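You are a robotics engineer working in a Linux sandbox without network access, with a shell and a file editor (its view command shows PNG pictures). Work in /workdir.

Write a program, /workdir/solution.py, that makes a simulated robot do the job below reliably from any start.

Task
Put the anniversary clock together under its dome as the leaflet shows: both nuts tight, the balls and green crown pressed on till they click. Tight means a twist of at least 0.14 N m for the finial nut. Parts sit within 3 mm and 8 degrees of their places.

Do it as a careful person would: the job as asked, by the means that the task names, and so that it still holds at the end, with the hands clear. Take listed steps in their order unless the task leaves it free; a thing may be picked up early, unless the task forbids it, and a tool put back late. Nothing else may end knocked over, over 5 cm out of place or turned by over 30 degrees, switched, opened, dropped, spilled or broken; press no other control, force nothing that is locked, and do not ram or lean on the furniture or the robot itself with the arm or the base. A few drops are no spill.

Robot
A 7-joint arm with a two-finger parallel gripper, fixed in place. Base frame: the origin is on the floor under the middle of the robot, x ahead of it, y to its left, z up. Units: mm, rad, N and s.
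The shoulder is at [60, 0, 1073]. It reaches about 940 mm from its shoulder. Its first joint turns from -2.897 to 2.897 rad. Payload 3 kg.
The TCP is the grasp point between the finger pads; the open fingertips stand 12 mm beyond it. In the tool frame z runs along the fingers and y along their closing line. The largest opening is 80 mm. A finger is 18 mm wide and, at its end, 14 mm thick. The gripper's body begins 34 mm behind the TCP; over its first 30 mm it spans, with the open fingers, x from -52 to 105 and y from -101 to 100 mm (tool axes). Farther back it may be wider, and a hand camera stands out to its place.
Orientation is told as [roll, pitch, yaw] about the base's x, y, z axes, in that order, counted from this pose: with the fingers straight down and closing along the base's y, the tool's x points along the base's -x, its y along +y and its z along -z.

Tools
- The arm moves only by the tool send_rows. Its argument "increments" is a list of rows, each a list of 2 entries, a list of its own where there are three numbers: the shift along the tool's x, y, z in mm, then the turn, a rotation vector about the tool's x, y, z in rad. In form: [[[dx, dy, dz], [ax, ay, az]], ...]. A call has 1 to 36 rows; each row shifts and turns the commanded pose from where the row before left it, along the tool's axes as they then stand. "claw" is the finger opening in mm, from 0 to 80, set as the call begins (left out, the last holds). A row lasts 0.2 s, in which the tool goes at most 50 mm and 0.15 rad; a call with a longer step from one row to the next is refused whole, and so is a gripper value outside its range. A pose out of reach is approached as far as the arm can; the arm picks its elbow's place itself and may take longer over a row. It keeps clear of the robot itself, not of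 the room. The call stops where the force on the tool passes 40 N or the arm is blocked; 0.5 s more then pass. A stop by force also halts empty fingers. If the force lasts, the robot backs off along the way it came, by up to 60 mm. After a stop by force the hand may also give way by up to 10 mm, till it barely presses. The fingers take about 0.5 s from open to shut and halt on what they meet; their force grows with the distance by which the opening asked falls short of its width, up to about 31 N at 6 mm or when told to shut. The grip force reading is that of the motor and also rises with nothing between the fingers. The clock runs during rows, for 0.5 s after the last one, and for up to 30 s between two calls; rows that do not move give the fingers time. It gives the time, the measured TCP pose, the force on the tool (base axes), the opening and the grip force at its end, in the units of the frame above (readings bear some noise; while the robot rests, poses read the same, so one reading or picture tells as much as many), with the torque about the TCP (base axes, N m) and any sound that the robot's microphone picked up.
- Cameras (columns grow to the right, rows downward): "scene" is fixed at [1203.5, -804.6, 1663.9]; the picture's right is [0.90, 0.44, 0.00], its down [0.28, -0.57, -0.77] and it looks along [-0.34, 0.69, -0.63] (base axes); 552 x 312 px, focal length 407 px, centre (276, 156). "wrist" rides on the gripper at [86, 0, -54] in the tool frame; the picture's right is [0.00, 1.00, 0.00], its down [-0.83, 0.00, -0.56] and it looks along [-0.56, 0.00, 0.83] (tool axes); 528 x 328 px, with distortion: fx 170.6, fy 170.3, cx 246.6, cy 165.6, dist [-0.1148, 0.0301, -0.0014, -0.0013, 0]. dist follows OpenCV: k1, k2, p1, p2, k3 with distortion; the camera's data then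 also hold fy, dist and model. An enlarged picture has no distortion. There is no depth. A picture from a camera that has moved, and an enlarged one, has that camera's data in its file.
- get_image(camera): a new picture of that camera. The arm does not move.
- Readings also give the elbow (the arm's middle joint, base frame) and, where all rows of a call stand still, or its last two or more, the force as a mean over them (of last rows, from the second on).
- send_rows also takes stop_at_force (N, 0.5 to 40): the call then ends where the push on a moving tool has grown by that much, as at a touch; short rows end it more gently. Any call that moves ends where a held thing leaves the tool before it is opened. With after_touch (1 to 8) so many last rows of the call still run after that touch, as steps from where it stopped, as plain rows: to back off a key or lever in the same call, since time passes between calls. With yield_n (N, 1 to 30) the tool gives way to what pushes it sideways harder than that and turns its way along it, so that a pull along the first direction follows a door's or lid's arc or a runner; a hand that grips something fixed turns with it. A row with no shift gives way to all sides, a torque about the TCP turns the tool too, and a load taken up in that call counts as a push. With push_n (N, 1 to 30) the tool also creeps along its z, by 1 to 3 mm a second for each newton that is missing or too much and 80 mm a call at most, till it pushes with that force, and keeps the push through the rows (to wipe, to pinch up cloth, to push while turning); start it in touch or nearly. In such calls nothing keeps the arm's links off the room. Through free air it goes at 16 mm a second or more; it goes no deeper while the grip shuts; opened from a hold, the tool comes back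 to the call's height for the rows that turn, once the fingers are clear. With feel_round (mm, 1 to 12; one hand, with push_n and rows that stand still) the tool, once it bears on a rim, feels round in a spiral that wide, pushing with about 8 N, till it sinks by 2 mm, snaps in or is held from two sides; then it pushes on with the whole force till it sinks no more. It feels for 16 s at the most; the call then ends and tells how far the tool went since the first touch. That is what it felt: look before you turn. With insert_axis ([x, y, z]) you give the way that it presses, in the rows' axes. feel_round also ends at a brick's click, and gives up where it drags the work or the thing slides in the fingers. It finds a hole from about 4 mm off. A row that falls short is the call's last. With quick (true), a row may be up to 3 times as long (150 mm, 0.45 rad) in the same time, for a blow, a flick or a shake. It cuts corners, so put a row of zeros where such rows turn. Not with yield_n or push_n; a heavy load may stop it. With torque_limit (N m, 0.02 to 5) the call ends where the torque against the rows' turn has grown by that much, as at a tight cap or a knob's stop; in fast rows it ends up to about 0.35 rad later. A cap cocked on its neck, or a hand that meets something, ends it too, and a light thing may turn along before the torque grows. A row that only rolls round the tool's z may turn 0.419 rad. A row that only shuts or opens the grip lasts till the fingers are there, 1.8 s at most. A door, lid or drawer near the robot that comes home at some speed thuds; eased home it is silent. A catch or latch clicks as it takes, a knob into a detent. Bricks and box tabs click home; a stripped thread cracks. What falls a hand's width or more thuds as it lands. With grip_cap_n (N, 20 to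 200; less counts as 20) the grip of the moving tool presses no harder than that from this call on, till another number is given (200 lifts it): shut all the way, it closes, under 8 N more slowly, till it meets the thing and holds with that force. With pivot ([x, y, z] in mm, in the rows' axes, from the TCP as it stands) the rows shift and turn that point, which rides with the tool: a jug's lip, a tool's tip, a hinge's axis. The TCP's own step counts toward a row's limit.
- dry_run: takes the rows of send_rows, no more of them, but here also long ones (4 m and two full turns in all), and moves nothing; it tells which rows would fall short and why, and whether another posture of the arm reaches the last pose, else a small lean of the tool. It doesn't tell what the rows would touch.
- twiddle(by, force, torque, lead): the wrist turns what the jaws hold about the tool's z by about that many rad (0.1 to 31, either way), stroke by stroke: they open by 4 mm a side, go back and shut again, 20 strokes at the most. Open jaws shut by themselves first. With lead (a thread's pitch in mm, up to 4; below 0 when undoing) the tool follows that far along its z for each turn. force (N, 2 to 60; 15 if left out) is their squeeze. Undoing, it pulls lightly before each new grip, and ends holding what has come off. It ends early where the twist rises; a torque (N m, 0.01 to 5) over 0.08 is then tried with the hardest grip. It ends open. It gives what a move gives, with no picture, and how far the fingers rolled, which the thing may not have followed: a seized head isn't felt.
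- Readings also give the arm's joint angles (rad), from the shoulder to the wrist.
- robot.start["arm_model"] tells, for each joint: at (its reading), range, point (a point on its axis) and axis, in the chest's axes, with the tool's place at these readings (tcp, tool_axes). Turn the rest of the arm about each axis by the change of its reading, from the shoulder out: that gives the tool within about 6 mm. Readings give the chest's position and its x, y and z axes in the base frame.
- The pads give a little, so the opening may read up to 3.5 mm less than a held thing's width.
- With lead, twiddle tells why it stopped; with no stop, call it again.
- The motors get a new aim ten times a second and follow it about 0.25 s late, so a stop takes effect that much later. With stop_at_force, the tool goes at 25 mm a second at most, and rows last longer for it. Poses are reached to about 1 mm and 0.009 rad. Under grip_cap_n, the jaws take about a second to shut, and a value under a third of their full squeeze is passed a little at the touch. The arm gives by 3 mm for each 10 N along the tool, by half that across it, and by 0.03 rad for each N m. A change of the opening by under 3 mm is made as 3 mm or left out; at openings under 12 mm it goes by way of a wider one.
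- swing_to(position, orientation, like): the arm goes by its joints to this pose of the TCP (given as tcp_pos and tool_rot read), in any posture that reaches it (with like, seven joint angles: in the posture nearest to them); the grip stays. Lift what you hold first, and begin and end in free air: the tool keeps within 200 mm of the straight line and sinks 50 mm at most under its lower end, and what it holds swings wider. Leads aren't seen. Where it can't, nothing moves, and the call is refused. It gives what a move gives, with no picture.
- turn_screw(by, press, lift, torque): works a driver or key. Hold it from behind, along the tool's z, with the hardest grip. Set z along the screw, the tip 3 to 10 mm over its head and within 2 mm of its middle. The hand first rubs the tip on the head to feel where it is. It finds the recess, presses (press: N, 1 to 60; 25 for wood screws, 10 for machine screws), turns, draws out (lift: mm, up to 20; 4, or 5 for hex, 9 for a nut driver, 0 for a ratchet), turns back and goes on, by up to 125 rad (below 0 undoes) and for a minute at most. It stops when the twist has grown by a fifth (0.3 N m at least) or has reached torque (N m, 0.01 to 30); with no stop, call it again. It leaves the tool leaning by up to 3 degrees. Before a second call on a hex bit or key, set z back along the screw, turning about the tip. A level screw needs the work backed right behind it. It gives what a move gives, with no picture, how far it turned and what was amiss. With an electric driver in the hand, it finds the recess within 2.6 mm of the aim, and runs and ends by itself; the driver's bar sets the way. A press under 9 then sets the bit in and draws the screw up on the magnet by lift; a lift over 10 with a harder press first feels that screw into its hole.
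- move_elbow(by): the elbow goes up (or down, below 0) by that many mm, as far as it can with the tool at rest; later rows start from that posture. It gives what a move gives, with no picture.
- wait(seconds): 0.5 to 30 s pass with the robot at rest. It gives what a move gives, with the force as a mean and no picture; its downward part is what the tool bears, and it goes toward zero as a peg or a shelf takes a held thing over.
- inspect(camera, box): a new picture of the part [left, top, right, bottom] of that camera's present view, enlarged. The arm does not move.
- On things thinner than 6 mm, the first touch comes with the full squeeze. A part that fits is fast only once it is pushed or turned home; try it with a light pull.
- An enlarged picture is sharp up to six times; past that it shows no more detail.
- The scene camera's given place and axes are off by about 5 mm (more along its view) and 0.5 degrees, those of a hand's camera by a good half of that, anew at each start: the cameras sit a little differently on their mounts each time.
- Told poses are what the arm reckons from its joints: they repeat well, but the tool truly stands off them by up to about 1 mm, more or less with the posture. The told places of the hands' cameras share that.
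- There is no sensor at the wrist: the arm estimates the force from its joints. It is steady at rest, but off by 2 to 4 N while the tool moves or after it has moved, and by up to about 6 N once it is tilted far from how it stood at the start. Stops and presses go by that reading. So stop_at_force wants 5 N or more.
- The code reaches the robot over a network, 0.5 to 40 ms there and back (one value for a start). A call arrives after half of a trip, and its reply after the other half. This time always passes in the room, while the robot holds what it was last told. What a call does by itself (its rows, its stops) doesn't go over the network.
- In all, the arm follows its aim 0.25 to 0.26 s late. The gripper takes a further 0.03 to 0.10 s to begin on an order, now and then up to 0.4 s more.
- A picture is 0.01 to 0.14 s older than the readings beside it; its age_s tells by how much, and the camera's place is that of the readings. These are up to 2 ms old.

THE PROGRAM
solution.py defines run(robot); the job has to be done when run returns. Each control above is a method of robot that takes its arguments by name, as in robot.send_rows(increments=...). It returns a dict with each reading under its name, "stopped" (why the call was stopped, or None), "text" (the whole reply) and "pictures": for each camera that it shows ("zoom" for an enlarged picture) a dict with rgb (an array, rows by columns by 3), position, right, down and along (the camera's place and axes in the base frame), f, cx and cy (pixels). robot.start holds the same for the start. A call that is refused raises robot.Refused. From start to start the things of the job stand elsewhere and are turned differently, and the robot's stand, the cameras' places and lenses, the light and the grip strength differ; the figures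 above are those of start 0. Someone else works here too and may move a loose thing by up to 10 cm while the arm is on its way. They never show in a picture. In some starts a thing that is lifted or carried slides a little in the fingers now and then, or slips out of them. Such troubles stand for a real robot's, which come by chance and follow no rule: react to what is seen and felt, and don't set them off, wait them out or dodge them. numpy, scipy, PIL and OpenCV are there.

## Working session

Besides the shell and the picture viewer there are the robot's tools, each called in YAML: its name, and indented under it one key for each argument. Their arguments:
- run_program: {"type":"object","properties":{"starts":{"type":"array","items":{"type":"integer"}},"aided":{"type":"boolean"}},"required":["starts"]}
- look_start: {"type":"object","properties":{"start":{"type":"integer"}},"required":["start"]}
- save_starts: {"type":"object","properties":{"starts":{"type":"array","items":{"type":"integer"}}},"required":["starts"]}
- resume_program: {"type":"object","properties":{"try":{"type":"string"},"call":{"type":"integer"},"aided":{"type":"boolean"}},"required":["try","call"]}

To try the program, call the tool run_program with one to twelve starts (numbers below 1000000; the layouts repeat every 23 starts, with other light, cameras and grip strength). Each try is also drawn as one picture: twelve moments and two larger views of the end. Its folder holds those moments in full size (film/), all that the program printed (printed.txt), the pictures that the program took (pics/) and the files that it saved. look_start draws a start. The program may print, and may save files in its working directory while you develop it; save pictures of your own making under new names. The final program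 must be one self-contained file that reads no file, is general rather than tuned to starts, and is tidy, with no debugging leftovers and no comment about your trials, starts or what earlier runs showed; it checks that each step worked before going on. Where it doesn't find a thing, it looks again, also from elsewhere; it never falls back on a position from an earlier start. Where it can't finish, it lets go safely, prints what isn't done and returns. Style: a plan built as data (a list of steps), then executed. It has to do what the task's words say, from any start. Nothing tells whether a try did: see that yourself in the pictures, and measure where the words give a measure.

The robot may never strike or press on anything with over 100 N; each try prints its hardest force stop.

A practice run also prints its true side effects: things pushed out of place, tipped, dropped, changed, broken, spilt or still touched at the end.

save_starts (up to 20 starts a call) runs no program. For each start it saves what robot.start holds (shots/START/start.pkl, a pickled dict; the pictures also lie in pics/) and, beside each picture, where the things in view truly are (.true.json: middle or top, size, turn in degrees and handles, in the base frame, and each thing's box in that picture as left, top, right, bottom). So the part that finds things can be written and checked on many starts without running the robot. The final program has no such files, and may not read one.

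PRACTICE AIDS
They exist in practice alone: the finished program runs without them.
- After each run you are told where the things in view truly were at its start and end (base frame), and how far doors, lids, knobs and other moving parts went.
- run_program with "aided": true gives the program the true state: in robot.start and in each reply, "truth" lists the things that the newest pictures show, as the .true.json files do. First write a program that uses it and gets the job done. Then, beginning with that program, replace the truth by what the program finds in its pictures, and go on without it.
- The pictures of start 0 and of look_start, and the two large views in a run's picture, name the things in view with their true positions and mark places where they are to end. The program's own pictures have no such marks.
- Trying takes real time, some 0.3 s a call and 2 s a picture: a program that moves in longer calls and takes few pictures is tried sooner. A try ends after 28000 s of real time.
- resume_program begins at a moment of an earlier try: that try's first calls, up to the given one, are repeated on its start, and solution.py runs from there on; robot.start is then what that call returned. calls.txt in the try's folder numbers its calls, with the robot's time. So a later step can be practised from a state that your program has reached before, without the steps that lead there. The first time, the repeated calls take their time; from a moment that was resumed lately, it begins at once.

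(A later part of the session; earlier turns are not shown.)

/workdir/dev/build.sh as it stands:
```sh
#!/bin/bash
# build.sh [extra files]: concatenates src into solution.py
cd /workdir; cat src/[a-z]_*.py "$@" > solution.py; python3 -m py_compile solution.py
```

```bash
cd /workdir && cat src/j_worker.py
```

```text
# ---------------------------------------------------------------------------
# Handling the parts
# ---------------------------------------------------------------------------

LIGHT_TOUCH, HARDEST_PUSH = 6.0, 32.0
SIDE_GIVE = 0.18
TUMBLES = ((np.radians(66), 0), (np.radians(50), 3))
DEAR = 3.2
STRAYED = 5.5
NUDGES = [(0, 0, 0), (0, 0, 0), 1.5 * X, -1.5 * X, 1.5 * Y, -1.5 * Y]
NUT_SEAT, NUT_ROLL, NUT_PITCH = 109.6, 12 * np.pi, 1.0
NUT_TWIST, FIRM_STROKE = 0.2, 1.2
NUT_TURNING = holds(Z * 6.4, 19, (0,), (7,))


@dataclass
class Fitting:
    """How a kind of part goes on. places: in the carrier's frame. travel: the way down its pin or rod.
    catch: how far short of its place it may be let go. finish: the skill that makes it fast.
    snug: whether its pin is worth feeling for. slides: how far it may be left to slide down a rod.
    further: how far past its place the hand goes on for a touch."""
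    kind: Kind
    places: list
    travel: float
    catch: float
    finish: object
    snug: bool = True
    carrier: Kind = BASE
    slides: tuple = (0,)
    further: float = 1.0


class Worker:
    def __init__(self, robot):
        self.arm, self.room = Arm(robot), Room()
        self.camera = Camera(robot, self.arm)
        self.planner = Planner(self.arm, self.camera, self.room)
        self.eyes = Eyes(self.arm, self.camera, self.room, self.planner)
        self.clicks_before = 0

    # ----- taking and letting go -----

    def close_on(self, thing, hold, access):
        """Bring the fingers from the hover pose to a hold, and shut them."""
        arm, goal = self.arm, thing.pose @ hold.pose
        if arm.follow([backed(goal, 25)], 20):
            goal = arm.trimmed(goal, backed(goal, 25))
            arm.follow(between(arm.aim, backed(goal, 6), 4) + between(backed(goal, 6), goal, 1.5), stop_at_force=TOUCH)
        if np.linalg.norm(arm.pose[:3, 3] - goal[:3, 3]) < 3:
            arm.grip(0)
            if max(hold.width - hold.play - 6, 1.5) < arm.opening < hold.width + 3:
                return
            arm.grip(access.opening)
        self.planner.failures.append(goal)
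        arm.follow([backed(goal, access.hover)], 15)
        raise Trouble(f"the fingers did not get hold of the {thing.kind.name}")

    def approach(self, access):
        """Go to the hover pose of an access, with the fingers ready for it."""
        self.arm.grip(access.opening)
        self.planner.travel(backed(access.pose, access.hover), access.angles)

    def take(self, thing, move):
        arm, room = self.arm, self.room
        self.approach(move.take)
        self.eyes.measure(thing)
        self.close_on(thing, move.hold, move.take)
        aside = carry(inverse(arm.pose), (thing.pose @ move.hold.pose)[:3, 3])[1]
        width = move.hold.width - move.hold.play * (arm.opening < move.hold.width - 6)
        room.held, room.grasp = thing, Hold(inverse(thing.pose) @ arm.pose @ frame(Y * aside), width)
        thing.built = False
        arm.follow([raised(arm.aim, LIFT)], 12)
        self.check_grip()

    def has_slipped(self):
        """Whether the held thing has left the fingers; it is then noted as lost."""
        thing = self.room.held
        thing.pose = self.arm.pose @ inverse(self.room.grasp.pose)
        if self.arm.opening < max(self.room.grasp.width - 8, 1.5):
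            self.room.lose(thing)
        return self.room.held is None

    def check_grip(self):
        name = self.room.held.kind.name
        if self.has_slipped():
            raise Trouble(f"the {name} slipped out of the fingers")

    def lower(self, goal, travel, further):
        """Lower the held part, slowly where it may meet something. A stage at the height of the one before makes up
        for the arm's miss there; the dome, which no pin guides, is set down anew till it lands on its place.
        Tells how far above the goal the part came to rest."""
        arm, aim, last_height = self.arm, goal, None
        underside = inverse(self.room.grasp.pose)[:3, 3]
        stages = [(travel + 4, 8, TOUCH), (travel + 4, 2, TOUCH), (max(travel - 5, -further), 0.8, LIGHT_TOUCH)]
        stages += [(12, 5, TOUCH)] * ((travel > 25) + (travel > 100)) + [(-further, 1.5, TOUCH)] * (travel - 5 > -further)
        for height, stride, force in stages:
            if height == last_height:
                aim = arm.trimmed(aim, raised(goal, height), underside)
            arm.follow([raised(aim, height)], stride, stop_at_force=force)
            last_height = height
            if arm.reply["stopped"]:
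                break
        for _ in range(3 * (travel > 100)):
            miss = carry(goal, underside) - carry(arm.pose, underside)
            if miss[2] > -5 and 0.7 < gap(miss, (0, 0)) < 4:
                aim = shifted(aim, miss * (0.8, 0.8, 0))
                arm.follow([raised(aim, 6 - miss[2])], 2, stop_at_force=15)
                arm.follow([raised(aim, -further)], 1.5, stop_at_force=TOUCH)
        reached = arm.pose[2, 3]
        if reached - arm.aim[2, 3] > 1:
            arm.follow([raised(arm.aim, reached - arm.aim[2, 3])])
        self.check_grip()
        return reached - goal[2, 3]

    def insert(self, fitting, goal, travel):
        """Lower the held part onto its pin or rod, feeling for a snug one. Tells whether it went on."""
        arm, part = self.arm, self.room.held
        height = self.lower(goal, travel, fitting.further)
        if fitting.snug and (part.righted or part.kind is not BALL):
            for urge in (lambda: arm.follow([raised(arm.aim, -height - 1)], 0.8, stop_at_force=TOUCH), arm.feel):
                if height >= fitting.catch:
                    urge()
                    self.check_grip()
                    height = arm.pose[2, 3] - goal[2, 3]
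        return -fitting.further - 3 < height < fitting.catch and gap(arm.pose[:3, 3], goal[:3, 3]) < STRAYED

    def let_go(self, access):
        self.arm.grip(access.opening)
        self.room.held = None
        self.arm.follow([backed(self.arm.aim, access.hover)], 12)

    def put_down(self, move):
        """Stand the held thing on the table."""
        thing = self.room.held
        goal = move.seat.pose @ self.room.grasp.pose
        self.planner.travel(raised(goal, 40), move.put.angles)
        self.check_grip()
        self.lower(goal, 4, 2.0)
        self.let_go(move.put)
        thing.pose, thing.doubt = raised(move.seat.pose, -move.seat.slide), 3.0

    def put_aside(self, thing):
        """Move a loose thing to a free spot from where it is easier to take."""
        rest = min(thing.kind.rests, key=lambda turn: abs(turn[2, 2] - thing.pose[2, 2]))
        move = self.planner.move(thing, self.planner.table_seats(thing, rest), thing.kind.holds + pinches(thing))
        if move is not None:
            self.take(thing, move)
            self.put_down(move)
        return move is not None

    def clear_round(self, part):
        """Move aside the nearest loose part that may keep the hand from this one."""
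        others = [other for other in self.eyes.neighbours(part) if other.kind.holds]
        for other in sorted(others, key=lambda other: distance_from(other, [part.middle])[0] - 0.5 * other.kind.shape.high[2]):
            self.eyes.measure(other, 2)
            if self.put_aside(other):
                return

    def empty_hand(self):
        """Put down whatever is in the hand; from just over the table, where the hand can't get lower."""
        thing = self.room.held
        if thing is not None and not self.has_slipped():
            for drop, rest in itertools.product((0, 5, 12, 25), thing.kind.rests):
                seats = [replace(seat, pose=raised(seat.pose, drop), slide=drop) for seat in self.planner.table_seats(thing, rest)]
                move = self.planner.move(thing, seats, [self.room.grasp])
                if move is not None:
                    return self.put_down(move)
            raise NoWay(f"there is no place to put the {thing.kind.name} down")

    def regain(self):
        """After a trouble: free the hand, and find what is lost."""
        room = self.room
        self.empty_hand()
        while room.lost:
            thing = room.lost[0]
            self.arm.grip(80)
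            surplus = [kind for kind in SMALL_PARTS if len(room.all(kind)) > kind.count]
            if thing.members or not self.eyes.look_among(thing, surplus):
                self.eyes.find_again(thing)
            room.lost.pop(0)

    # ----- building parts in -----

    def free_seats(self, fitting):
        carrier = self.room.all(fitting.carrier)[0]
        taken = [thing.pose[:3, 3] for thing in self.room.all(fitting.kind) if thing.built]
        poses = [carrier.pose @ place for place in fitting.places]
        return [Seat(raised(pose, slide), fitting.travel - slide, slide / 40, slide) for pose in poses
                for slide in fitting.slides if all(gap(pose[:3, 3], point) > 12 for point in taken)]

    def best_move(self, part, seats):
        """The best move of a part to a seat. One that is the same at both ends is noted with the better end up."""
        poses = [part.pose]
        if part.kind.either_way_up and part.tilt > 1:
            poses.append(part.pose @ frame(2 * part.kind.shape.middle, Y * np.pi))
        best, best_pose = None, part.pose
        for part.pose in poses:
            move = self.planner.move(part, seats, part.kind.holds)
            if move is not None and (best is None or move.cost < best.cost):
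                best, best_pose = move, part.pose
        part.pose = best_pose
        return best

    def measured(self, kind):
        """The base or the pendulum with all that is fixed to it, newly measured."""
        group = self.room.group(kind)
        self.eyes.measure(group, 2)
        return group

    def fetch(self, kind, seats):
        """Take a part of this kind in a hold that suits one of the seats."""
        parts = self.room.loose(kind)
        moves = [self.best_move(part, seats) if len(parts) > 1 else None for part in parts]
        part = parts[np.argmin([move.cost if move else np.inf for move in moves])]
        self.eyes.measure(part, 2)
        move = self.best_move(part, seats)
        if (move is None or move.cost - move.seat.cost > DEAR) and self.put_aside(part):
            self.eyes.measure(part, 2)
            move = self.best_move(part, seats)
        if move is None:
            self.clear_round(part)
            raise NoWay(f"there was no way to bring the {kind.name} to its place")
        self.take(part, move)
        self.eyes.check_held()
        return part, self.planner.move(part, seats, [self.room.grasp]) or move

    def bring(self, fitting):
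        """Fetch a part and leave it on its pin or rod."""
        arm, room = self.arm, self.room
        carrier = self.measured(fitting.carrier)
        if fitting.kind is BALL:
            carrier = self.offer_pin(fitting, carrier)
        part, move = self.fetch(fitting.kind, self.free_seats(fitting))
        seat, place = move.seat, inverse(carrier.pose) @ move.seat.pose
        self.planner.travel(raised(seat.pose @ room.grasp.pose, seat.travel + 35), move.put.angles)
        self.clicks_before = arm.clicks
        for nudge in NUDGES[:2 if part.kind is BALL else None]:
            self.check_grip()
            self.eyes.check_held()
            self.eyes.measure(carrier)
            goal = shifted(carrier.pose @ place @ room.grasp.pose, nudge)
            if self.insert(fitting, goal, seat.travel):
                self.let_go(move.put)
                part.pose, part.built, part.doubt = raised(carrier.pose @ place, -seat.slide), True, 0.0
                return part
            arm.follow([raised(goal, seat.travel + 35)], 8)
        if part.kind is BALL:
            self.right_ball(part)
        else:
            self.planner.failures.append(goal)
        raise Trouble(f"the {part.kind.name} did not go on")

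    def assemble(self, fitting):
        waiting = [part for part in self.room.all(fitting.kind) if part.built and not part.fast]
        part = waiting[0] if waiting else self.bring(fitting)
        fitting.finish(self, part)
        part.fast = True

    def see_seated(self, part):
        """Check by eye that a part has gone all the way down."""
        height = self.eyes.height_over(part)
        if height > 2.5:
            self.ease_down(part, height)
            raise Trouble(f"the {part.kind.name} stood too high")

    def ease_down(self, part, height):
        """Take hold of a part that hangs on its pin or rod, and feel it further down."""
        seated, part.pose = part.pose, raised(part.pose, height)
        try:
            found = self.planner.reach(part, part.kind.holds)
            if found is not None:
                hold, access = found
                self.approach(access)
                self.close_on(part, hold, access)
                self.arm.feel()
                self.let_go(access)
        finally:
            part.pose = seated

    def press_home(self, part):
        """Push straight down on a part with the shut fingertips, giving way to side forces, till it clicks."""
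        arm = self.arm
        height = self.eyes.height_over(part)
        if arm.clicks > self.clicks_before:
            return
        top = Z * (part.kind.shape.high[2] + max(height, 1.5) + 3)
        found = self.planner.reach(part, holds(top, 0, (0,), (12,)) + holds(top, 0, (0,), (12,), cost=0.3, asides=(-4, 4))
                                   + holds(top, 0, (-6, 6), (12,), cost=3))
        if found is None:
            raise NoWay(f"there is no way to press on the {part.kind.name}")
        goal = part.pose @ found[0].pose
        self.approach(found[1])
        arm.follow([raised(goal, 10)], 15)
        arm.follow([arm.trimmed(goal, raised(goal, 10))], 4, rest=2, stop_at_force=TOUCH)
        idle = arm.force
        for _ in range(30):
            push = arm.force - idle
            if arm.clicks > self.clicks_before or push[2] > HARDEST_PUSH or arm.reply["stopped"]:
                break
            arm.follow([shifted(arm.aim, [*(SIDE_GIVE * push[:2]), -1.0])], rest=2)
        arm.follow([raised(goal, 4), backed(goal, found[1].hover)], 10)
        if arm.clicks == self.clicks_before:
            raise Trouble(f"the {part.kind.name} did not click")

    def clear_sweep(self, nut):
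        """Move aside the loose parts that the hand would sweep over as it turns a nut."""
        for other in self.room.standing(*self.room.built()):
            obstacle = Obstacles([other], self.room.table)
            if other.kind.holds and min(obstacle.clearance(hand_shape(30), nut.pose @ hold.pose) for hold in NUT_TURNING) < 8:
                self.eyes.measure(other, 2)
                self.put_aside(other)

    def grasp_nut(self, nut):
        """Shut the fingers on a nut from above, with the wrist free to roll on. Tells the access that was used."""
        postures = self.planner.postures([nut.pose @ hold.pose for hold in NUT_TURNING])[0]
        found = self.planner.reach(nut, [hold for hold, angles in zip(NUT_TURNING, postures)
                                         if angles[6] < self.arm.joints.high[6] - FIRM_STROKE - 0.1])
        if found is None:
            raise NoWay("there is no way to turn the nut")
        hold, access = found
        self.approach(access)
        self.eyes.measure(self.room.group(BASE))
        self.close_on(nut, hold, access)
        return access

    def twiddle_home(self):
        """Turn the held nut till the twist rises, after all its turns or twice running."""
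        rolled, rose = 0.0, False
        while rolled < NUT_ROLL + 6 and self.arm.opening > 10:
            reply = self.arm.call("twiddle", by=25 if rolled < 10 else 31, force=15, torque=NUT_TWIST, lead=NUT_PITCH)
            roll, rose_before, rose = abs(reply["fingers rolled"]), rose, "torque" in str(reply["stopped"])
            rolled += max(roll, 3)
            if rose and (rolled > NUT_ROLL - 4 or rose_before):
                return

    def wrench(self):
        """Turn the held nut on with the hardest grip. Tells whether it stood so firm that its corners forced
        the fingers apart, which takes well over the twist that counts as tight."""
        openings = [self.arm.opening]
        for rolled in np.linspace(0, FIRM_STROKE, 13)[1:]:
            if not self.arm.follow([self.arm.aim @ frame(turn=Z * FIRM_STROKE / 12)], rest=1):
                return False
            openings.append(self.arm.opening)
            if rolled > 0.45 and np.ptp(openings) < 0.15:
                return False
        return (openings - np.minimum.accumulate(openings)).max() > 0.35

    def screw_down(self, nut):
        """Run a nut down its rod from above, and draw it tight."""
        self.clear_sweep(nut)
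        self.measured(BASE)
        nut.pose = raised(nut.pose, self.eyes.height_over(nut, 8))
        access = self.grasp_nut(nut)
        self.twiddle_home()
        self.let_go(access)
        nut.pose = raised(nut.pose, self.room.table + NUT_SEAT - nut.pose[2, 3])
        self.measured(BASE)
        if self.eyes.height_over(nut) > 2.5:
            raise Trouble("the nut did not run down")
        access = self.grasp_nut(nut)
        tight = self.wrench()
        self.let_go(access)
        if not tight:
            raise Trouble("the nut is not tight")

    # ----- a ball that does not lie on its flat -----

    def tumble(self, ball, hole):
        """Take a ball and put it down again, turned so as to bring its hole as far down as one hold allows."""
        centre, height = BALL_SHAPE.solids[0].at, Z * BALL_SHAPE.solids[0].radius
        ball.pose = frame((*ball.middle[:2], self.room.table) + height, Z * heading(hole)) @ inverse(centre)
        seats = [Seat(frame(spot + height, Z * yaw) @ frame(turn=Y * min(angle_between(hole, -Z), most)) @ inverse(centre), cost=cost)
                 for most, cost in TUMBLES for spot in self.planner.free_spots(ball) for yaw in np.radians(range(0, 360, 45))]
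        move = self.planner.move(ball, seats, holds(Z * 8.3, 19, range(-39, 40, 3), (8,), (0, 180)))
        if move is None:
            return self.put_aside(ball)
        self.take(ball, move)
        self.put_down(move)
        ball.pose = frame([*ball.middle[:2], self.room.table])

    def right_ball(self, ball):
        """Put the held ball down in the open, and turn it over till its hole shows from no side.
        One that seemed right before and still did not go on is first tipped, so as to bring its hole to light."""
        self.empty_hand()
        if ball.righted:
            ball.righted = False
            self.eyes.measure(ball, 2)
            self.tumble(ball, X)
        for _ in range(6):
            hole = self.eyes.hole_of(ball)
            if hole is None:
                ball.righted = True
                return
            self.tumble(ball, hole)

    # ----- the pendulum's turn -----

    def pendulum_yaw(self):
        base, pendulum = self.room.all(BASE)[0], self.room.all(PENDULUM)[0]
        return heading((inverse(base.pose) @ pendulum.pose)[:3, 0])

    def turn_pendulum(self, pendulum, angle):
        """Turn the pendulum on its pin by its head, with the hand's width passing between the rods."""
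        arm, room, planner = self.arm, self.room, self.planner
        head = room.all(PENDULUM)[0]
        choices = holds(Z * 48, 14.7, (0, -12, 12), (6,), np.degrees(np.array([0, np.pi]) - self.pendulum_yaw() - angle / 2))
        ways = [[turned(head.pose @ hold.pose, Z * share * angle, head.pose[:3, 3]) for share in np.linspace(0, 1, 7)]
                for hold in choices]
        others = planner.obstacles(*pendulum.members)
        for hold, way, cost in zip(choices, ways, planner.postures(np.array(ways))[1].max(1)):
            hold.cost = cost + 10 * max(3 - min(others.clearance(hand_shape(28), pose) for pose in way), 0)
        found = planner.reach(head, [hold for hold in choices if hold.cost < 20])
        if found is None:
            raise NoWay("there is no way to turn the pendulum")
        hold, access = found
        self.approach(access)
        self.eyes.measure(pendulum)
        self.close_on(head, hold, access)
        start = arm.aim
        arm.follow([turned(start, Z * share * angle, head.pose[:3, 3]) for share in np.linspace(0, 1, 16)[1:]], 25, rest=2)
        room.put(pendulum, turned(pendulum.pose, Z * turn_between(start, arm.aim)[2]))
        self.let_go(access)
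        return self.measured(PENDULUM)

    def offer_pin(self, fitting, pendulum):
        """Turn the pendulum till a bare pin stands where the hand gets at it between the rods."""
        def offered(angle):
            seats = [turned(seat.pose, Z * angle, pendulum.pose[:3, 3]) for seat in self.free_seats(fitting)]
            return any(self.planner.reach(Thing(BALL, pose), BALL.holds) for pose in seats)

        for _ in range(3):
            if offered(0):
                break
            askew = (self.pendulum_yaw() + np.pi / 4) % (np.pi / 2) - np.pi / 4
            pendulum = self.turn_pendulum(pendulum, (np.pi / 2 if offered(np.pi / 2) else -np.pi / 2) - askew)
        return pendulum

    def square_pendulum(self):
        """Leave the pendulum's arms along and across the line of the rods."""
        self.measured(BASE)
        pendulum = self.measured(PENDULUM)
        for _ in range(3):
            askew = (self.pendulum_yaw() + np.pi / 4) % (np.pi / 2) - np.pi / 4
            if abs(askew) < np.radians(3):
                return
            pendulum = self.turn_pendulum(pendulum, -askew)
        raise Trouble("the pendulum stands askew")

    # ----- before and after -----

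    def survey(self):
        self.eyes.survey()

    def make_room(self, fittings):
        """Move aside the parts that the growing clock would shut in."""
        room, clock = self.room, []
        for index, fitting in enumerate(fittings):
            gone = [thing for earlier in fittings[:index] for thing in room.loose(earlier.kind)]
            for part in room.loose(fitting.kind):
                if clock and distance_from(room.all(BASE)[0], [part.middle])[0] < 130:
                    present, room.things = room.things, room.standing(*gone) + clock
                    shut_in = self.planner.reach(part, part.kind.holds, LIFT) is None
                    room.things = present
                    if shut_in:
                        self.eyes.measure(part, 2)
                        self.put_aside(part)
            clock += [Thing(fitting.kind, room.all(BASE)[0].pose @ place) for place in fitting.places]

    def look_over(self, kinds):
        """Check through the dome that these parts still stand in their places."""
        for part in [part for kind in kinds for part in self.room.all(kind)]:
            if not part.built or self.eyes.height_over(part) > 2.5:
                raise Trouble(f"the {part.kind.name} is out of its place")

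    def stand_clear(self):
        self.arm.grip(80)
        self.eyes.overlook(self.arm.angles[0], 450)

    def give_up(self):
        """Let go of what is in the hand as safely as can be, and draw back."""
        try:
            self.empty_hand()
            self.stand_clear()
        except Trouble as trouble:
            print(f"could not stand clear: {trouble}")
```

```bash
cd /workdir && cat src/y_plan.py && cat dev/z_dev.py && cat dev/nuts.py && cat dev/tt.sh && dev/build.sh dev/z_dev.py && echo built
```

```text
# ---------------------------------------------------------------------------
# The plan, in the leaflet's order
# ---------------------------------------------------------------------------

ATTEMPTS = 12


def on_rods(height):
    return [frame((side * ROD_X, 0, height)) for side in (-1, 1)]


FIT_PENDULUM = Fitting(PENDULUM, [frame(Z * 34.7)], 25.3, 8, Worker.see_seated)
FIT_BALL = Fitting(BALL, [quarter(k) @ frame((PIN_CIRCLE, 0, 4.9)) for k in range(4)], 9.4, 4.5, Worker.press_home,
                   carrier=PENDULUM)
FIT_FOOT = Fitting(FOOT, on_rods(PLINTH_TOP), 90, 15, Worker.see_seated, snug=False, slides=(0, 25, 47, 60))
FIT_PILLAR = Fitting(PILLAR, on_rods(43), 78, 15, Worker.see_seated, snug=False, slides=(0, 25, 50))
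FIT_PLATFORM = Fitting(PLATFORM, [frame(Z * 105)], 16, 6, Worker.see_seated, snug=False)
FIT_NUT = Fitting(NUT, on_rods(116), 5, 3.6, Worker.screw_down)
FIT_MOVEMENT = Fitting(MOVEMENT, [frame(Z * 109.6) @ quarter(k) for k in (0, 2)], 9.5, 4, Worker.see_seated)
FIT_CROWN = Fitting(CROWN, [frame(Z * 183.6)], 8.2, 5, Worker.press_home)
FIT_DOME = Fitting(DOME, [frame(Z * 22)], 195, 7, Worker.see_seated, snug=False, further=8)

PLAN = [
    ("find the parts", Worker.survey),
    ("make room round the base", Worker.make_room, [FIT_FOOT, FIT_PILLAR, FIT_PLATFORM, FIT_NUT, FIT_MOVEMENT, FIT_CROWN]),
    ("put the pendulum on the centre pin", Worker.assemble, FIT_PENDULUM),
    *[(f"press ball {number} onto the pendulum", Worker.assemble, FIT_BALL) for number in (1, 2, 3, 4)],
    ("square the pendulum", Worker.square_pendulum),
    *[(f"put foot {number} on its rod", Worker.assemble, FIT_FOOT) for number in (1, 2)],
    *[(f"put pillar {number} on its rod", Worker.assemble, FIT_PILLAR) for number in (1, 2)],
    ("lay the platform on the pillars", Worker.assemble, FIT_PLATFORM),
    *[(f"screw nut {number} tight", Worker.assemble, FIT_NUT) for number in (1, 2)],
    ("stand the movement on the platform", Worker.assemble, FIT_MOVEMENT),
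    ("press the crown onto the movement", Worker.assemble, FIT_CROWN),
    ("set the dome over the clock", Worker.assemble, FIT_DOME),
    ("look the clock over", Worker.look_over, [MOVEMENT, CROWN]),
    ("stand clear", Worker.stand_clear),
]


def carry_out(worker, name, action, *arguments):
    """Do one step, trying again after a trouble. Tells whether it is done."""
    for _ in range(ATTEMPTS):
        try:
            worker.regain()
            action(worker, *arguments)
            print(f"done: {name}")
            return True
        except Trouble as trouble:
            print(f"trouble ({name}): {trouble}")
    return False


def run(robot):
    worker = Worker(robot)
    for index, step in enumerate(PLAN):
        if not carry_out(worker, *step):
            worker.give_up()
            print("not done: " + "; ".join(name for name, *_ in PLAN[index:]))
            return


# ======================= dev only =======================
import time, traceback, pickle
NAMES={'clock base':BASE,'pendulum':PENDULUM,'pillar foot':FOOT,'clock pillar':PILLAR,'clock platform':PLATFORM,'clock movement':MOVEMENT,'glass dome':DOME,'pendulum ball':BALL,'finial nut':NUT,'clock crown':CROWN,'clock parts board':BOARD,'platform rest':REST,'clock leaflet':LEAFLET}
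DEV={'truth':[], 'f':None, 'n':0, 'pics':0}
def note(*a):
    DEV['f'].write('   # '+' '.join(str(np.round(x,2).tolist()) if isinstance(x,(np.ndarray,float,np.floating)) else str(x) for x in a)+'\n');DEV['f'].flush()
class Traced:
    def __init__(s,robot):
        s.r=robot;s.start=robot.start;s.Refused=robot.Refused;DEV['f']=s.f=open('trace.txt','w');s.n=0
    def __getattr__(s,name):
        def call(**k):
            s.n+=1;DEV['n']=s.n
            try: r=getattr(s.r,name)(**k)
            except s.Refused as e:
                s.f.write(f'{s.n} {name} REFUSED {e}\n');s.f.flush();s.n-=1;raise
            if 'truth' in r: DEV['truth']=r['truth']
            DEV['pics']+=len(r.get('pictures',{}))
            a={x:(len(y) if x=='increments' else np.round(y,2).tolist() if isinstance(y,(list,float)) else y) for x,y in k.items() if x not in('position','orientation','like')}
            skip=('clock','tcp_pos','tool_rot','force:','wrist_torque','grip_','joint','elbow','chest','stops so far','mean force','truth')
            extra=[l[:200] for l in r['text'].split('\n') if not l.startswith(skip)] if 'tcp_pos' in r else f"pic{DEV['pics']}"
            s.f.write(f"{s.n} {name} {a} -> {r.get('clock','')} {r.get('tcp_pos','')} {r.get('tool_rot','')} F{r.get('force','')} w{r.get('grip_width','')} {extra}\n");s.f.flush()
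            return r
        return call
def versus(thing):
    """error of the thing's middle against the truth"""
    name=[n for n,k in NAMES.items() if k.name==thing.kind.name][0];k=NAMES[name]
    c=[t for t in DEV['truth'] if t['name']==name]
    if not c: return ''
    m=carry(thing.pose,k.shape.middle+(Z*.7 if k is BALL else 0));t=min(c,key=lambda t:np.linalg.norm(np.array(t['centre'])-m))
    return f"ERR {np.round(m-t['centre'],1).tolist()} tilt {np.degrees(thing.tilt):.0f}/{t['tilt']} yaw {np.degrees(heading(thing.pose[:3,0])):.0f}/{t['yaw']}"
def wrap(cls,name,after):
    old=getattr(cls,name)
    def new(s,*a,**k):
        t=time.process_time()
        try: r=old(s,*a,**k)
        except Trouble as e:
            note(name,'TROUBLE',e);raise
        after(s,r,time.process_time()-t,*a,**k);return r
    setattr(cls,name,new)
_refine=refine
def refine(*a,**k):
    r=_refine(*a,**k);DEV['support']=np.array(r[1]);return r
SHAPES={id(v):k for k,v in list(globals().items()) if isinstance(v,Shape)};SHAPES.update({id(FINGERS[s]):f'FINGERS[{s}]' for s in (-1,1)})
LOG=[]
_look=Eyes.look_at
def look(s,thing,*a):
    v=_look(s,thing,*a);v.call=DEV['n']
    LOG.append(dict(call=v.call,pose=v.pose,tool=s.camera.tool_in(v),screens=[(SHAPES[id(sh)],p) for sh,p in v.screens],kind=thing.kind.name,prior=thing.pose,built=thing.built,held=thing is s.room.held,
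        members=[(m.kind.name,m.pose) for m in thing.members],truth=DEV['truth'],why=traceback.extract_stack()[-2].name,table=s.room.table))
    return v
Eyes.look_at=look
wrap(Eyes,'update',lambda s,r,t,th,views:note('update',th.kind.name,len(views),r,DEV.get('support'),th.pose[:3,3],versus(th)))
wrap(Eyes,'check_held',lambda s,r,t:note('held',s.room.held.kind.name,DEV.get('support'),'in tool',inverse(s.room.grasp.pose)[:3,3],inverse(s.room.grasp.pose)[:3,2],versus(s.room.held)))
wrap(Eyes,'height_over',lambda s,r,t,p,*a:note('height',p.kind.name,r,versus(p)))
wrap(Eyes,'survey',lambda s,r,t:[note('survey',t,'table',s.room.table,'mount',s.camera.error[:3,3],1000*turn_between(np.eye(4),s.camera.error))]+[note('  ',x.kind.name,x.middle) for x in s.room.things])
wrap(Planner,'move',lambda s,r,t,th,*a:note('move',th.kind.name,f'{t:.1f}s',r and ('cost',round(float(r.cost),2),'slide',r.seat.slide,'open',r.take.opening,r.put.opening,'take z',r.take.pose[:3,2].round(2).tolist(),'put z',r.put.pose[:3,2].round(2).tolist(),'in tool',inverse(r.hold.pose)[:3,3].round(1).tolist())))
wrap(Worker,'lower',lambda s,r,t,*a:note('lower ->',r,versus(s.room.held)))
wrap(Worker,'insert',lambda s,r,t,f,g,tr:note('insert ->',r,s.room.held.kind.name,s.arm.pose[:3,3]-g[:3,3]))
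wrap(Eyes,'hole_of',lambda s,r,t,b:note('hole',r,versus(b)))
STATES={}
def snapshot(w,tag):
    r=w.room;enc=lambda t:dict(kind=t.kind.name,**{k:v for k,v in vars(t).items() if k not in('kind','members')})
    STATES[DEV['n']]=dict(tag=tag,things=[enc(t) for t in r.things],lost=[enc(t) for t in r.lost],held=r.things.index(r.held) if r.held else None,
        grasp=r.grasp and vars(r.grasp).copy(),table=r.table,bare=r.bare_points,mistaken=[enc(t) for t in r.mistaken],error=w.camera.error,mounts=list(w.camera.mounts),sector=w.eyes.sector,aim=w.arm.aim,
        reply={k:v for k,v in w.arm.reply.items() if k not in('pictures','truth')},start={k:v for k,v in w.arm.robot.start.items() if k not in('pictures','truth')},truth=DEV['truth'])
def restore(w,S):
    K={k.name:k for k in NAMES.values()};dec=lambda d:Thing(**dict(d,kind=K[d['kind']]));r=w.room
    r.things=[dec(d) for d in S['things']];r.lost=[dec(d) for d in S['lost']];r.held=None if S['held'] is None else r.things[S['held']]
    r.grasp=S['grasp'] and Hold(**S['grasp']);r.table=S['table'];r.bare_points=S['bare'];w.camera.error=S['error'];w.camera.mounts=S['mounts'];w.eyes.sector=S['sector'];w.arm.aim=S['aim']
_regain=Worker.regain
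def regain(s):
    snapshot(s,DEV.get('step'));note('STATE',DEV['n']);return _regain(s)
Worker.regain=regain
_carry_out=carry_out
def carry_out(worker,name,*a):
    note('=====',name);t=time.time();c=time.process_time();DEV['worker']=worker;DEV['step']=name
    r=_carry_out(worker,name,*a)
    note('end',name,r,f'{time.time()-t:.0f}s real {time.process_time()-c:.0f}s cpu')
    return r
_print=print
def print(*a):
    note('PRINT',*a)
    if not str(a[0]).startswith('done'): _print(f"[{DEV['n']}]",*a)
_run=run
RESUME=None
def resumed(robot):
    """RESUME=(state, number of steps)"""
    S,count=RESUME
    pics={c:robot.get_image(camera=c)['pictures'][c] for c in('scene','wrist')}
    robot.start={**S['start'],**S['reply'],'pictures':pics}
    w=Worker(robot);restore(w,S);i=[p[0] for p in PLAN].index(S['tag'])
    for step in PLAN[i:i+count]:
        if not carry_out(w,*step): break
def run(robot):
    t=time.time()
    try: (resumed if RESUME else _run)(Traced(robot))
    except Exception: _print(traceback.format_exc()[-1500:]);note(traceback.format_exc())
    pickle.dump(LOG,open('looks.pkl','wb'));pickle.dump(STATES,open('states.pkl','wb'))
    _print(f"calls {DEV['n']} pics {DEV['pics']} real {time.time()-t:.0f}s cpu {time.process_time():.0f}s mem {__import__('resource').getrusage(0).ru_maxrss//1024}")
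def _after_wrench(s,r,t):
    s.camera.take();n=min([x for x in DEV['truth'] if x['name']=='finial nut'] or [None],key=lambda x:x and gap(x['centre'],s.arm.pose[:3,3]));b=[x for x in DEV['truth'] if x['name']=='clock base']
    note('wrench',r,'nutyaw',n and n['yaw'],'baseyaw',b and b[0]['yaw'])
wrap(Worker,'wrench',_after_wrench)
import glob,re,sys
for f in sorted(glob.glob('/workdir/runs/0*/trace.txt')):
    if int(f.split('/')[-2][:3])<int(sys.argv[1]): continue
    out=[];base=None;first=None;tw=0;roll=0
    for l in open(f):
        m=re.search(r'yaw \S+/(\S+)',l)
        if '===== ' in l: first=None;roll=0
        if 'update base' in l and m: base=float(m[1])
        if 'insert -> True nut' in l: first=(last,base)
        if '# lower' in l and m: last=float(m[1])
        r=re.search(r'fingers rolled: ([\d.-]+)',l)
        if r: roll+=abs(float(r[1]))
        if 'height nut' in l and m:
            cur=(float(m[1]),base)
            if roll==0: first2=cur
        if 'done: screw nut' in l and first:
            d=lambda a:((a[0]-a[1])-(cur[0]-cur[1])+180)%360-180
            out.append(f'{d(first):.0f}/{d(first2):.0f} ({roll:.1f})')
    print(f.split('/')[-2],out)
#!/bin/bash
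# tt.sh run from to : trace between two calls without pictures and swings
f=$(ls -d /workdir/runs/$1*|head -1)/trace.txt
awk -v a=$2 -v b=$3 '/^[0-9]/{n=$1} n>=a&&n<=b' $f | grep -v "inspect\|get_image" | grep -v "${4:-swing_to.*\[\]$}" | sed "s/'increments': /n/; s/'stop_at_force'/saf/; s/send_rows //; s/ \[\]$//; s/, /,/g" | cut -c1-${W:-210}
built
```

run_program:
  starts: [82,83,84,87,90,91]
  aided: true

```text
start 82: the program ran to its end; ended at 1507 s after 915 calls; force stops 0; side effects: none; picture: runs/049_start82/film.png
truly, at the start (base frame, mm): clock base middle [679.0, -282.0, 801.0], turned -179.0 degrees; pendulum middle [650.0, -122.0, 769.0], turned 158.0 degrees; pillar foot middle [396.0, -147.0, 746.0], turned -128.0 degrees; clock pillar middle [555.0, -239.0, 771.0], turned -113.0 degrees; pillar foot middle [397.0, -249.0, 746.0], turned -122.0 degrees; clock pillar middle [430.0, -336.0, 771.0], turned 123.0 degrees; clock platform middle [503.0, -576.0, 761.0], turned -6.0 degrees; clock movement middle [394.0, -421.0, 781.0], turned -52.0 degrees; glass dome middle [739.0, -622.0, 860.0], turned -179.0 degrees; pendulum ball middle [374.0, -59.0, 749.0], turned 74.0 degrees; pendulum ball middle [666.0, 42.0, 749.0], turned -80.0 degrees; pendulum ball middle [684.0, 3.0, 749.0], turned 110.0 degrees; pendulum ball middle [444.0, -212.0, 749.0], turned 17.0 degrees; finial nut middle [465.0, -659.0, 749.0], turned 94.0 degrees; finial nut middle [433.0, -723.0, 749.0], turned -68.0 degrees; clock crown middle [495.0, 120.0, 748.0], turned 24.0 degrees
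truly, at the end (base frame, mm): clock base middle [678.0, -281.0, 801.0], turned -179.0 degrees; pendulum middle [678.0, -282.0, 804.0], turned -91.0 degrees; clock pillar middle [631.0, -283.0, 814.0], turned -112.0 degrees; clock pillar middle [726.0, -281.0, 814.0], turned 139.0 degrees; clock platform middle [679.0, -281.0, 852.0], turned 2.0 degrees; clock movement middle [679.0, -282.0, 891.0], turned 1.0 degrees; glass dome middle [679.0, -281.0, 882.0], turned -58.0 degrees; finial nut middle [630.0, -282.0, 865.0], turned -129.0 degrees; finial nut middle [726.0, -280.0, 865.0], turned 101.0 degrees; clock crown middle [679.0, -282.0, 940.0], turned 86.0 degrees
[110] trouble (press ball 1 onto the pendulum): the fingers did not get hold of the ball
[124] trouble (press ball 1 onto the pendulum): the ball is not where it was
[574] trouble (lay the platform on the pillars): the fingers did not get hold of the platform
calls 915 pics 324 real 1901s cpu 140s mem 510

start 83: the program ran to its end; ended at 1364 s after 793 calls; force stops 0; side effects: none; picture: runs/049_start83/film.png
truly, at the start (base frame, mm): clock base middle [556.0, 238.0, 801.0], turned -49.0 degrees; pendulum middle [632.0, 371.0, 769.0], turned -26.0 degrees; pillar foot middle [392.0, 485.0, 746.0], turned 133.0 degrees; clock pillar middle [275.0, 462.0, 782.0], turned 48.0 degrees; pillar foot middle [424.0, 626.0, 746.0], turned 9.0 degrees; clock pillar middle [242.0, 351.0, 747.0], turned 141.0 degrees; clock platform middle [716.0, 174.0, 747.0], turned 29.0 degrees; clock movement middle [571.0, 424.0, 781.0], turned 61.0 degrees; glass dome middle [915.0, 154.0, 860.0], turned -43.0 degrees; pendulum ball middle [344.0, 453.0, 760.0], turned 77.0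 degrees; pendulum ball middle [289.0, 320.0, 749.0], turned 136.0 degrees; pendulum ball middle [367.0, 170.0, 749.0], turned 16.0 degrees; finial nut middle [668.0, -115.0, 749.0], turned -57.0 degrees; finial nut middle [455.0, 164.0, 749.0], turned -105.0 degrees; clock crown middle [496.0, 372.0, 748.0], turned 38.0 degrees; clock parts board middle [335.0, 389.0, 749.0], turned -41.0 degrees
truly, at the end (base frame, mm): clock base middle [556.0, 239.0, 801.0], turned -48.0 degrees; pendulum middle [556.0, 239.0, 804.0], turned 40.0 degrees; clock pillar middle [587.0, 203.0, 814.0], turned 63.0 degrees; clock platform middle [555.0, 239.0, 852.0], turned -49.0 degrees; clock movement middle [555.0, 239.0, 891.0], turned 132.0 degrees; glass dome middle [554.0, 239.0, 882.0], turned 148.0 degrees; finial nut middle [524.0, 275.0, 865.0], turned 84.0 degrees; finial nut middle [588.0, 203.0, 865.0], turned -68.0 degrees; clock crown middle [555.0, 239.0, 940.0], turned -108.0 degrees; platform rest middle [608.0, 57.0, 749.0], turned -45.0 degrees
[105] trouble (press ball 1 onto the pendulum): the fingers did not get hold of the ball
[118] trouble (press ball 1 onto the pendulum): the ball is not where it was
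calls 793 pics 274 real 1767s cpu 142s mem 496

start 84: the program ran to its end; ended at 2442 s after 1507 calls; force stops 0; side effects: none; picture: runs/049_start84/film.png
truly, at the start (base frame, mm): clock base middle [540.0, 250.0, 801.0], turned -90.0 degrees; pendulum middle [353.0, 567.0, 769.0], turned -179.0 degrees; pillar foot middle [558.0, 674.0, 746.0], turned -18.0 degrees; clock pillar middle [552.0, 557.0, 771.0], turned -96.0 degrees; pillar foot middle [477.0, 736.0, 746.0], turned 92.0 degrees; clock pillar middle [549.0, 360.0, 771.0], turned -97.0 degrees; clock platform middle [659.0, 101.0, 747.0], turned -85.0 degrees; clock movement middle [474.0, -53.0, 781.0], turned -27.0 degrees; glass dome middle [534.0, -198.0, 860.0], turned -46.0 degrees; pendulum ball middle [424.0, 701.0, 749.0], turned -138.0 degrees; pendulum ball middle [552.0, 471.0, 749.0], turned -107.0 degrees; pendulum ball middle [565.0, 602.0, 749.0], turned 146.0 degrees; pendulum ball middle [495.0, 430.0, 760.0], turned 33.0 degrees; finial nut middle [392.0, 226.0, 749.0], turned -36.0 degrees; finial nut middle [354.0, 128.0, 749.0], turned 8.0 degrees; clock crown middle [611.0, 556.0, 748.0], turned 86.0 degrees
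truly, at the end (base frame, mm): clock base middle [539.0, 248.0, 801.0], turned -92.0 degrees; pendulum middle [539.0, 248.0, 804.0], turned -94.0 degrees; pillar foot middle [537.0, 201.0, 777.0], turned 138.0 degrees; clock pillar middle [537.0, 200.0, 814.0], turned -128.0 degrees; clock pillar middle [540.0, 296.0, 814.0], turned -100.0 degrees; clock platform middle [539.0, 248.0, 852.0], turned -92.0 degrees; clock movement middle [539.0, 248.0, 891.0], turned 88.0 degrees; glass dome middle [540.0, 248.0, 882.0], turned -4.0 degrees; pendulum ball middle [537.0, 222.0, 789.0], turned 51.0 degrees; pendulum ball middle [541.0, 274.0, 789.0], turned 9.0 degrees; pendulum ball middle [565.0, 247.0, 789.0], turned 141.0 degrees; pendulum ball middle [513.0, 250.0, 789.0], turned 119.0 degrees; finial nut middle [540.0, 296.0, 865.0], turned 79.0 degrees; finial nut middle [537.0, 200.0, 865.0], turned -67.0 degrees; clock crown middle [539.0, 248.0, 940.0], turned -17.0 degrees; platform rest middle [420.0, 60.0, 749.0], turned -90.0 degrees
[73] trouble (put the pendulum on the centre pin): the pendulum is not where it was
[590] trouble (press ball 2 onto the pendulum): the ball did not go on
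[835] trouble (press ball 3 onto the pendulum): the ball did not go on
[1029] trouble (put foot 2 on its rod): the foot slipped out of the fingers
calls 1507 pics 504 real 2677s cpu 198s mem 547

start 87: the program ran to its end; ended at 1536 s after 865 calls; force stops 0; side effects: none; picture: runs/049_start87/film.png
truly, at the start (base frame, mm): clock base middle [642.0, -400.0, 801.0], turned -85.0 degrees; pendulum middle [713.0, -248.0, 769.0], turned -46.0 degrees; pillar foot middle [658.0, -160.0, 746.0], turned 157.0 degrees; clock pillar middle [399.0, -242.0, 771.0], turned 47.0 degrees; pillar foot middle [686.0, -47.0, 746.0], turned 98.0 degrees; clock pillar middle [602.0, -217.0, 747.0], turned -84.0 degrees; clock platform middle [490.0, -688.0, 751.0], turned -141.0 degrees; clock movement middle [578.0, -545.0, 781.0], turned 178.0 degrees; glass dome middle [730.0, -583.0, 860.0], turned -175.0 degrees; pendulum ball middle [385.0, -331.0, 749.0], turned 171.0 degrees; finial nut middle [390.0, -731.0, 749.0], turned -51.0 degrees; finial nut middle [494.0, -546.0, 749.0], turned 71.0 degrees; clock crown middle [554.0, 55.0, 748.0], turned 64.0 degrees; clock parts board middle [500.0, -140.0, 749.0], turned -90.0 degrees
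truly, at the end (base frame, mm): clock base middle [642.0, -400.0, 801.0], turned -86.0 degrees; pendulum middle [643.0, -400.0, 804.0], turned 6.0 degrees; clock pillar middle [639.0, -352.0, 814.0], turned 52.0 degrees; pillar foot middle [645.0, -448.0, 777.0], turned 83.0 degrees; clock pillar middle [645.0, -448.0, 814.0], turned 80.0 degrees; clock platform middle [642.0, -399.0, 852.0], turned -86.0 degrees; clock movement middle [642.0, -400.0, 891.0], turned -86.0 degrees; glass dome middle [644.0, -401.0, 882.0], turned -172.0 degrees; finial nut middle [646.0, -448.0, 865.0], turned 178.0 degrees; finial nut middle [639.0, -352.0, 865.0], turned 3.0 degrees; clock crown middle [643.0, -400.0, 940.0], turned -178.0 degrees; clock parts board middle [500.0, -140.0, 749.0], turned -90.0 degrees
calls 865 pics 235 real 1992s cpu 120s mem 447

start 90: the program ran to its end; ended at 928 s after 679 calls; force stops 0; side effects: none; picture: runs/049_start90/film.png
truly, at the start (base frame, mm): clock base middle [506.0, 107.0, 801.0], turned 28.0 degrees; pendulum middle [566.0, 309.0, 769.0], turned -24.0 degrees; pillar foot middle [453.0, 378.0, 746.0], turned 53.0 degrees; clock pillar middle [651.0, 320.0, 771.0], turned -7.0 degrees; pillar foot middle [638.0, 447.0, 746.0], turned -145.0 degrees; clock pillar middle [607.0, 366.0, 771.0], turned -55.0 degrees; clock platform middle [820.0, 210.0, 747.0], turned -75.0 degrees; clock movement middle [744.0, 106.0, 781.0], turned 78.0 degrees; glass dome middle [896.0, -141.0, 860.0], turned -48.0 degrees; pendulum ball middle [462.0, 456.0, 749.0], turned 27.0 degrees; pendulum ball middle [653.0, 384.0, 749.0], turned 101.0 degrees; pendulum ball middle [662.0, 192.0, 749.0], turned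 -39.0 degrees; pendulum ball middle [651.0, 258.0, 749.0], turned -33.0 degrees; finial nut middle [905.0, 246.0, 749.0], turned -148.0 degrees; finial nut middle [859.0, 92.0, 749.0], turned -133.0 degrees; clock crown middle [349.0, 550.0, 748.0], turned 90.0 degrees
truly, at the end (base frame, mm): clock base middle [506.0, 107.0, 801.0], turned 28.0 degrees; pendulum middle [507.0, 107.0, 804.0], turned 29.0 degrees; pillar foot middle [549.0, 130.0, 777.0], turned 21.0 degrees; clock pillar middle [464.0, 84.0, 814.0], turned -24.0 degrees; pillar foot middle [464.0, 84.0, 777.0], turned -179.0 degrees; clock pillar middle [549.0, 130.0, 814.0], turned -72.0 degrees; clock platform middle [506.0, 107.0, 852.0], turned -152.0 degrees; clock movement middle [744.0, 106.0, 781.0], turned 78.0 degrees; glass dome middle [896.0, -141.0, 860.0], turned -48.0 degrees; pendulum ball middle [484.0, 94.0, 789.0], turned 101.0 degrees; pendulum ball middle [494.0, 129.0, 789.0], turned 145.0 degrees; pendulum ball middle [529.0, 120.0, 789.0], turned 35.0 degrees; pendulum ball middle [519.0, 84.0, 789.0], turned -66.0 degrees; finial nut middle [905.0, 246.0, 749.0], turned -148.0 degrees; finial nut middle [829.0, 122.0, 749.0], turned -5.0 degrees; clock crown middle [349.0, 550.0, 748.0], turned 90.0 degrees
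[507] trouble (screw nut 1 tight): the nut slipped out of the fingers
[545] trouble (screw nut 1 tight): there was no way to bring the nut to its place
[557] trouble (screw nut 1 tight): there was no way to bring the nut to its place
[570] trouble (screw nut 1 tight): there was no way to bring the nut to its place
[583] trouble (screw nut 1 tight): there was no way to bring the nut to its place
[596] trouble (screw nut 1 tight): there was no way to bring the nut to its place
[609] trouble (screw nut 1 tight): there was no way to bring the nut to its place
[622] trouble (screw nut 1 tight): there was no way to bring the nut to its place
[635] trouble (screw nut 1 tight): there was no way to bring the nut to its place
[648] trouble (screw nut 1 tight): there was no way to bring the nut to its place
[661] trouble (screw nut 1 tight): there was no way to bring the nut to its place
[674] trouble (screw nut 1 tight): there was no way to bring the nut to its place
[679] not done: screw nut 1 tight; screw nut 2 tight; stand the movement on the platform; press the crown onto the movement; set the dome over the clock; look the clock over; stand clear
calls 679 pics 272 real 890s cpu 108s mem 439

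start 91: the program ran to its end; ended at 1713 s after 1072 calls; force stops 0; side effects: none; picture: runs/049_start91/film.png
truly, at the start (base frame, mm): clock base middle [601.0, 229.0, 801.0], turned -45.0 degrees; pendulum middle [731.0, 398.0, 769.0], turned -120.0 degrees; pillar foot middle [653.0, 335.0, 746.0], turned 20.0 degrees; clock pillar middle [495.0, 557.0, 771.0], turned 175.0 degrees; pillar foot middle [331.0, 442.0, 750.0], turned -127.0 degrees; clock pillar middle [707.0, 154.0, 771.0], turned 155.0 degrees; clock platform middle [508.0, 144.0, 747.0], turned -40.0 degrees; clock movement middle [831.0, 222.0, 781.0], turned -12.0 degrees; glass dome middle [982.0, 62.0, 860.0], turned -149.0 degrees; pendulum ball middle [416.0, 193.0, 749.0], turned -92.0 degrees; pendulum ball middle [559.0, 555.0, 749.0], turned 72.0 degrees; pendulum ball middle [634.0, 392.0, 749.0], turned -25.0 degrees; pendulum ball middle [411.0, 363.0, 760.0], turned -157.0 degrees; finial nut middle [778.0, 71.0, 749.0], turned -64.0 degrees; finial nut middle [849.0, -101.0, 749.0], turned 161.0 degrees; clock crown middle [331.0, 489.0, 748.0], turned 9.0 degrees
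truly, at the end (base frame, mm): clock base middle [601.0, 229.0, 801.0], turned -45.0 degrees; pendulum middle [601.0, 230.0, 804.0], turned -45.0 degrees; pillar foot middle [635.0, 195.0, 777.0], turned 6.0 degrees; clock pillar middle [567.0, 263.0, 814.0], turned 142.0 degrees; clock pillar middle [635.0, 195.0, 814.0], turned 158.0 degrees; clock platform middle [601.0, 229.0, 852.0], turned -45.0 degrees; clock movement middle [601.0, 229.0, 891.0], turned -44.0 degrees; glass dome middle [600.0, 230.0, 882.0], turned 1.0 degrees; pendulum ball middle [620.0, 211.0, 789.0], turned -152.0 degrees; pendulum ball middle [583.0, 248.0, 789.0], turned 50.0 degrees; pendulum ball middle [583.0, 211.0, 789.0], turned 170.0 degrees; finial nut middle [567.0, 263.0, 865.0], turned 64.0 degrees; finial nut middle [635.0, 196.0, 865.0], turned -66.0 degrees; clock crown middle [601.0, 229.0, 940.0], turned -120.0 degrees; platform rest middle [714.0, 21.0, 749.0], turned -45.0 degrees
[278] trouble (press ball 4 onto the pendulum): the arm was stopped on its way (the held thing left the tool; the commanded pose is now the measured one)
[569] trouble (press ball 4 onto the pendulum): the ball did not go on
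calls 1072 pics 358 real 2031s cpu 134s mem 469
```

```bash
cd /workdir && for s in 82 83 84 87 91; do echo == $s; grep -n "wrench\|crack\|leant" runs/049_start$s/trace.txt | cut -c1-200; done; W=250 dev/tt.sh 049_start90 495 560
```

```text
== 82
975:   # wrench True nutyaw -130.0 baseyaw -179.0
1106:   # wrench True nutyaw 101.0 baseyaw -179.0
== 83
882:   # wrench True nutyaw 84.0 baseyaw -48.0
979:   # wrench True nutyaw -68.0 baseyaw -48.0
== 84
1666:   # wrench True nutyaw 80.0 baseyaw -90.0
1764:   # wrench True nutyaw -67.0 baseyaw -92.0
== 87
899:   # wrench True nutyaw 1.0 baseyaw -85.0
1025:   # wrench True nutyaw 178.0 baseyaw -86.0
== 91
1190:   # wrench True nutyaw 64.0 baseyaw -44.0
1291:   # wrench True nutyaw -66.0 baseyaw -45.0
   # update nut 2 True [0.62,0.7] [870.6,101.68,748.83] ERR [1.4,-1.3,-0.2] tilt 90/90 yaw -133/-133.0
   # update movement 2 True [0.89,0.68] [745.04,105.59,739.67] ERR [1.5,-0.5,-0.2] tilt 0/0 yaw 78/78.0
   # move nut 1.0s ('cost',2.29,'slide',0,'open',33,33,'take z',[0.18,0.19,-0.97],'put z',[-0.51,-0.82,-0.26],'in tool',[-6.2,0.0,9.2])
500 {n2,'claw': 33.0} -> 671.8 [846.7,112.2,842.2] [0.0,-0.3,-0.932] F[-1.2,-0.1,0.6] w32.8
   # update nut 1 True [0.8] [870.67,101.31,748.86] ERR [1.4,-1.6,-0.1] tilt 90/90 yaw -133/-133.0
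   # update movement 1 True [0.79] [744.84,104.44,739.61] ERR [1.3,-1.7,-0.3] tilt 0/0 yaw 78/78.0
504 {n3} -> 677.1 [860.7,90.7,781.2] [-0.004,-0.26,0.817] F[-0.3,1.3,1.1] w32.8
505 {n10,saf: 8.0} -> 679.6 [864.8,95.1,755.3] [-0.004,-0.26,0.817] F[-0.8,1.4,0.0] w32.8
506 {n2,'claw': 0.0} -> 680.7 [864.9,95.1,755.4] [-0.004,-0.26,0.817] F[-0.6,1.2,0.1] w18.2
507 {n5} -> 682.1 [865.1,95.1,804.0] [-0.004,-0.26,0.817] F[1.3,0.9,-2.5] w0.0 ['stopped in row 5: the held thing left the tool; the commanded pose is now the measured one']
   # PRINT trouble (screw nut 1 tight): the nut slipped out of the fingers
   # STATE 507
508 {n2,'claw': 80.0} -> 683.4 [865.0,95.1,803.7] [-0.004,-0.26,0.817] F[1.5,1.3,-1.4] w80.1
   # update base 2 True [0.74,0.79] [507.74,106.81,739.49] ERR [1.7,-0.2,-1.0] tilt 0/0 yaw 28/28.0
   # move nut 0.0s None
   # move nut 0.1s None
   # update nut 2 True [0.7,0.81] [919.55,252.87,748.85] ERR [1.8,-1.1,-0.2] tilt 90/90 yaw -148/-148.0
   # update leaflet 2 True [0.85,0.91] [726.83,436.7,738.68] 
   # move nut 0.0s None
   # move nut 0.1s None
   # PRINT trouble (screw nut 1 tight): there was no way to bring the nut to its place
   # STATE 545
   # update base 2 True [0.75,0.79] [507.92,106.66,739.47] ERR [1.9,-0.3,-1.0] tilt 0/0 yaw 28/28.0
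   # move nut 0.0s None
   # move nut 0.1s None
   # update nut 2 True [0.79,0.66] [919.53,252.88,748.9] ERR [1.8,-1.1,-0.1] tilt 90/90 yaw -148/-148.0
   # update leaflet 2 True [0.96,0.88] [726.5,436.99,738.96] 
   # move nut 0.0s None
   # move nut 0.1s None
   # PRINT trouble (screw nut 1 tight): there was no way to bring the nut to its place
   # STATE 557
```

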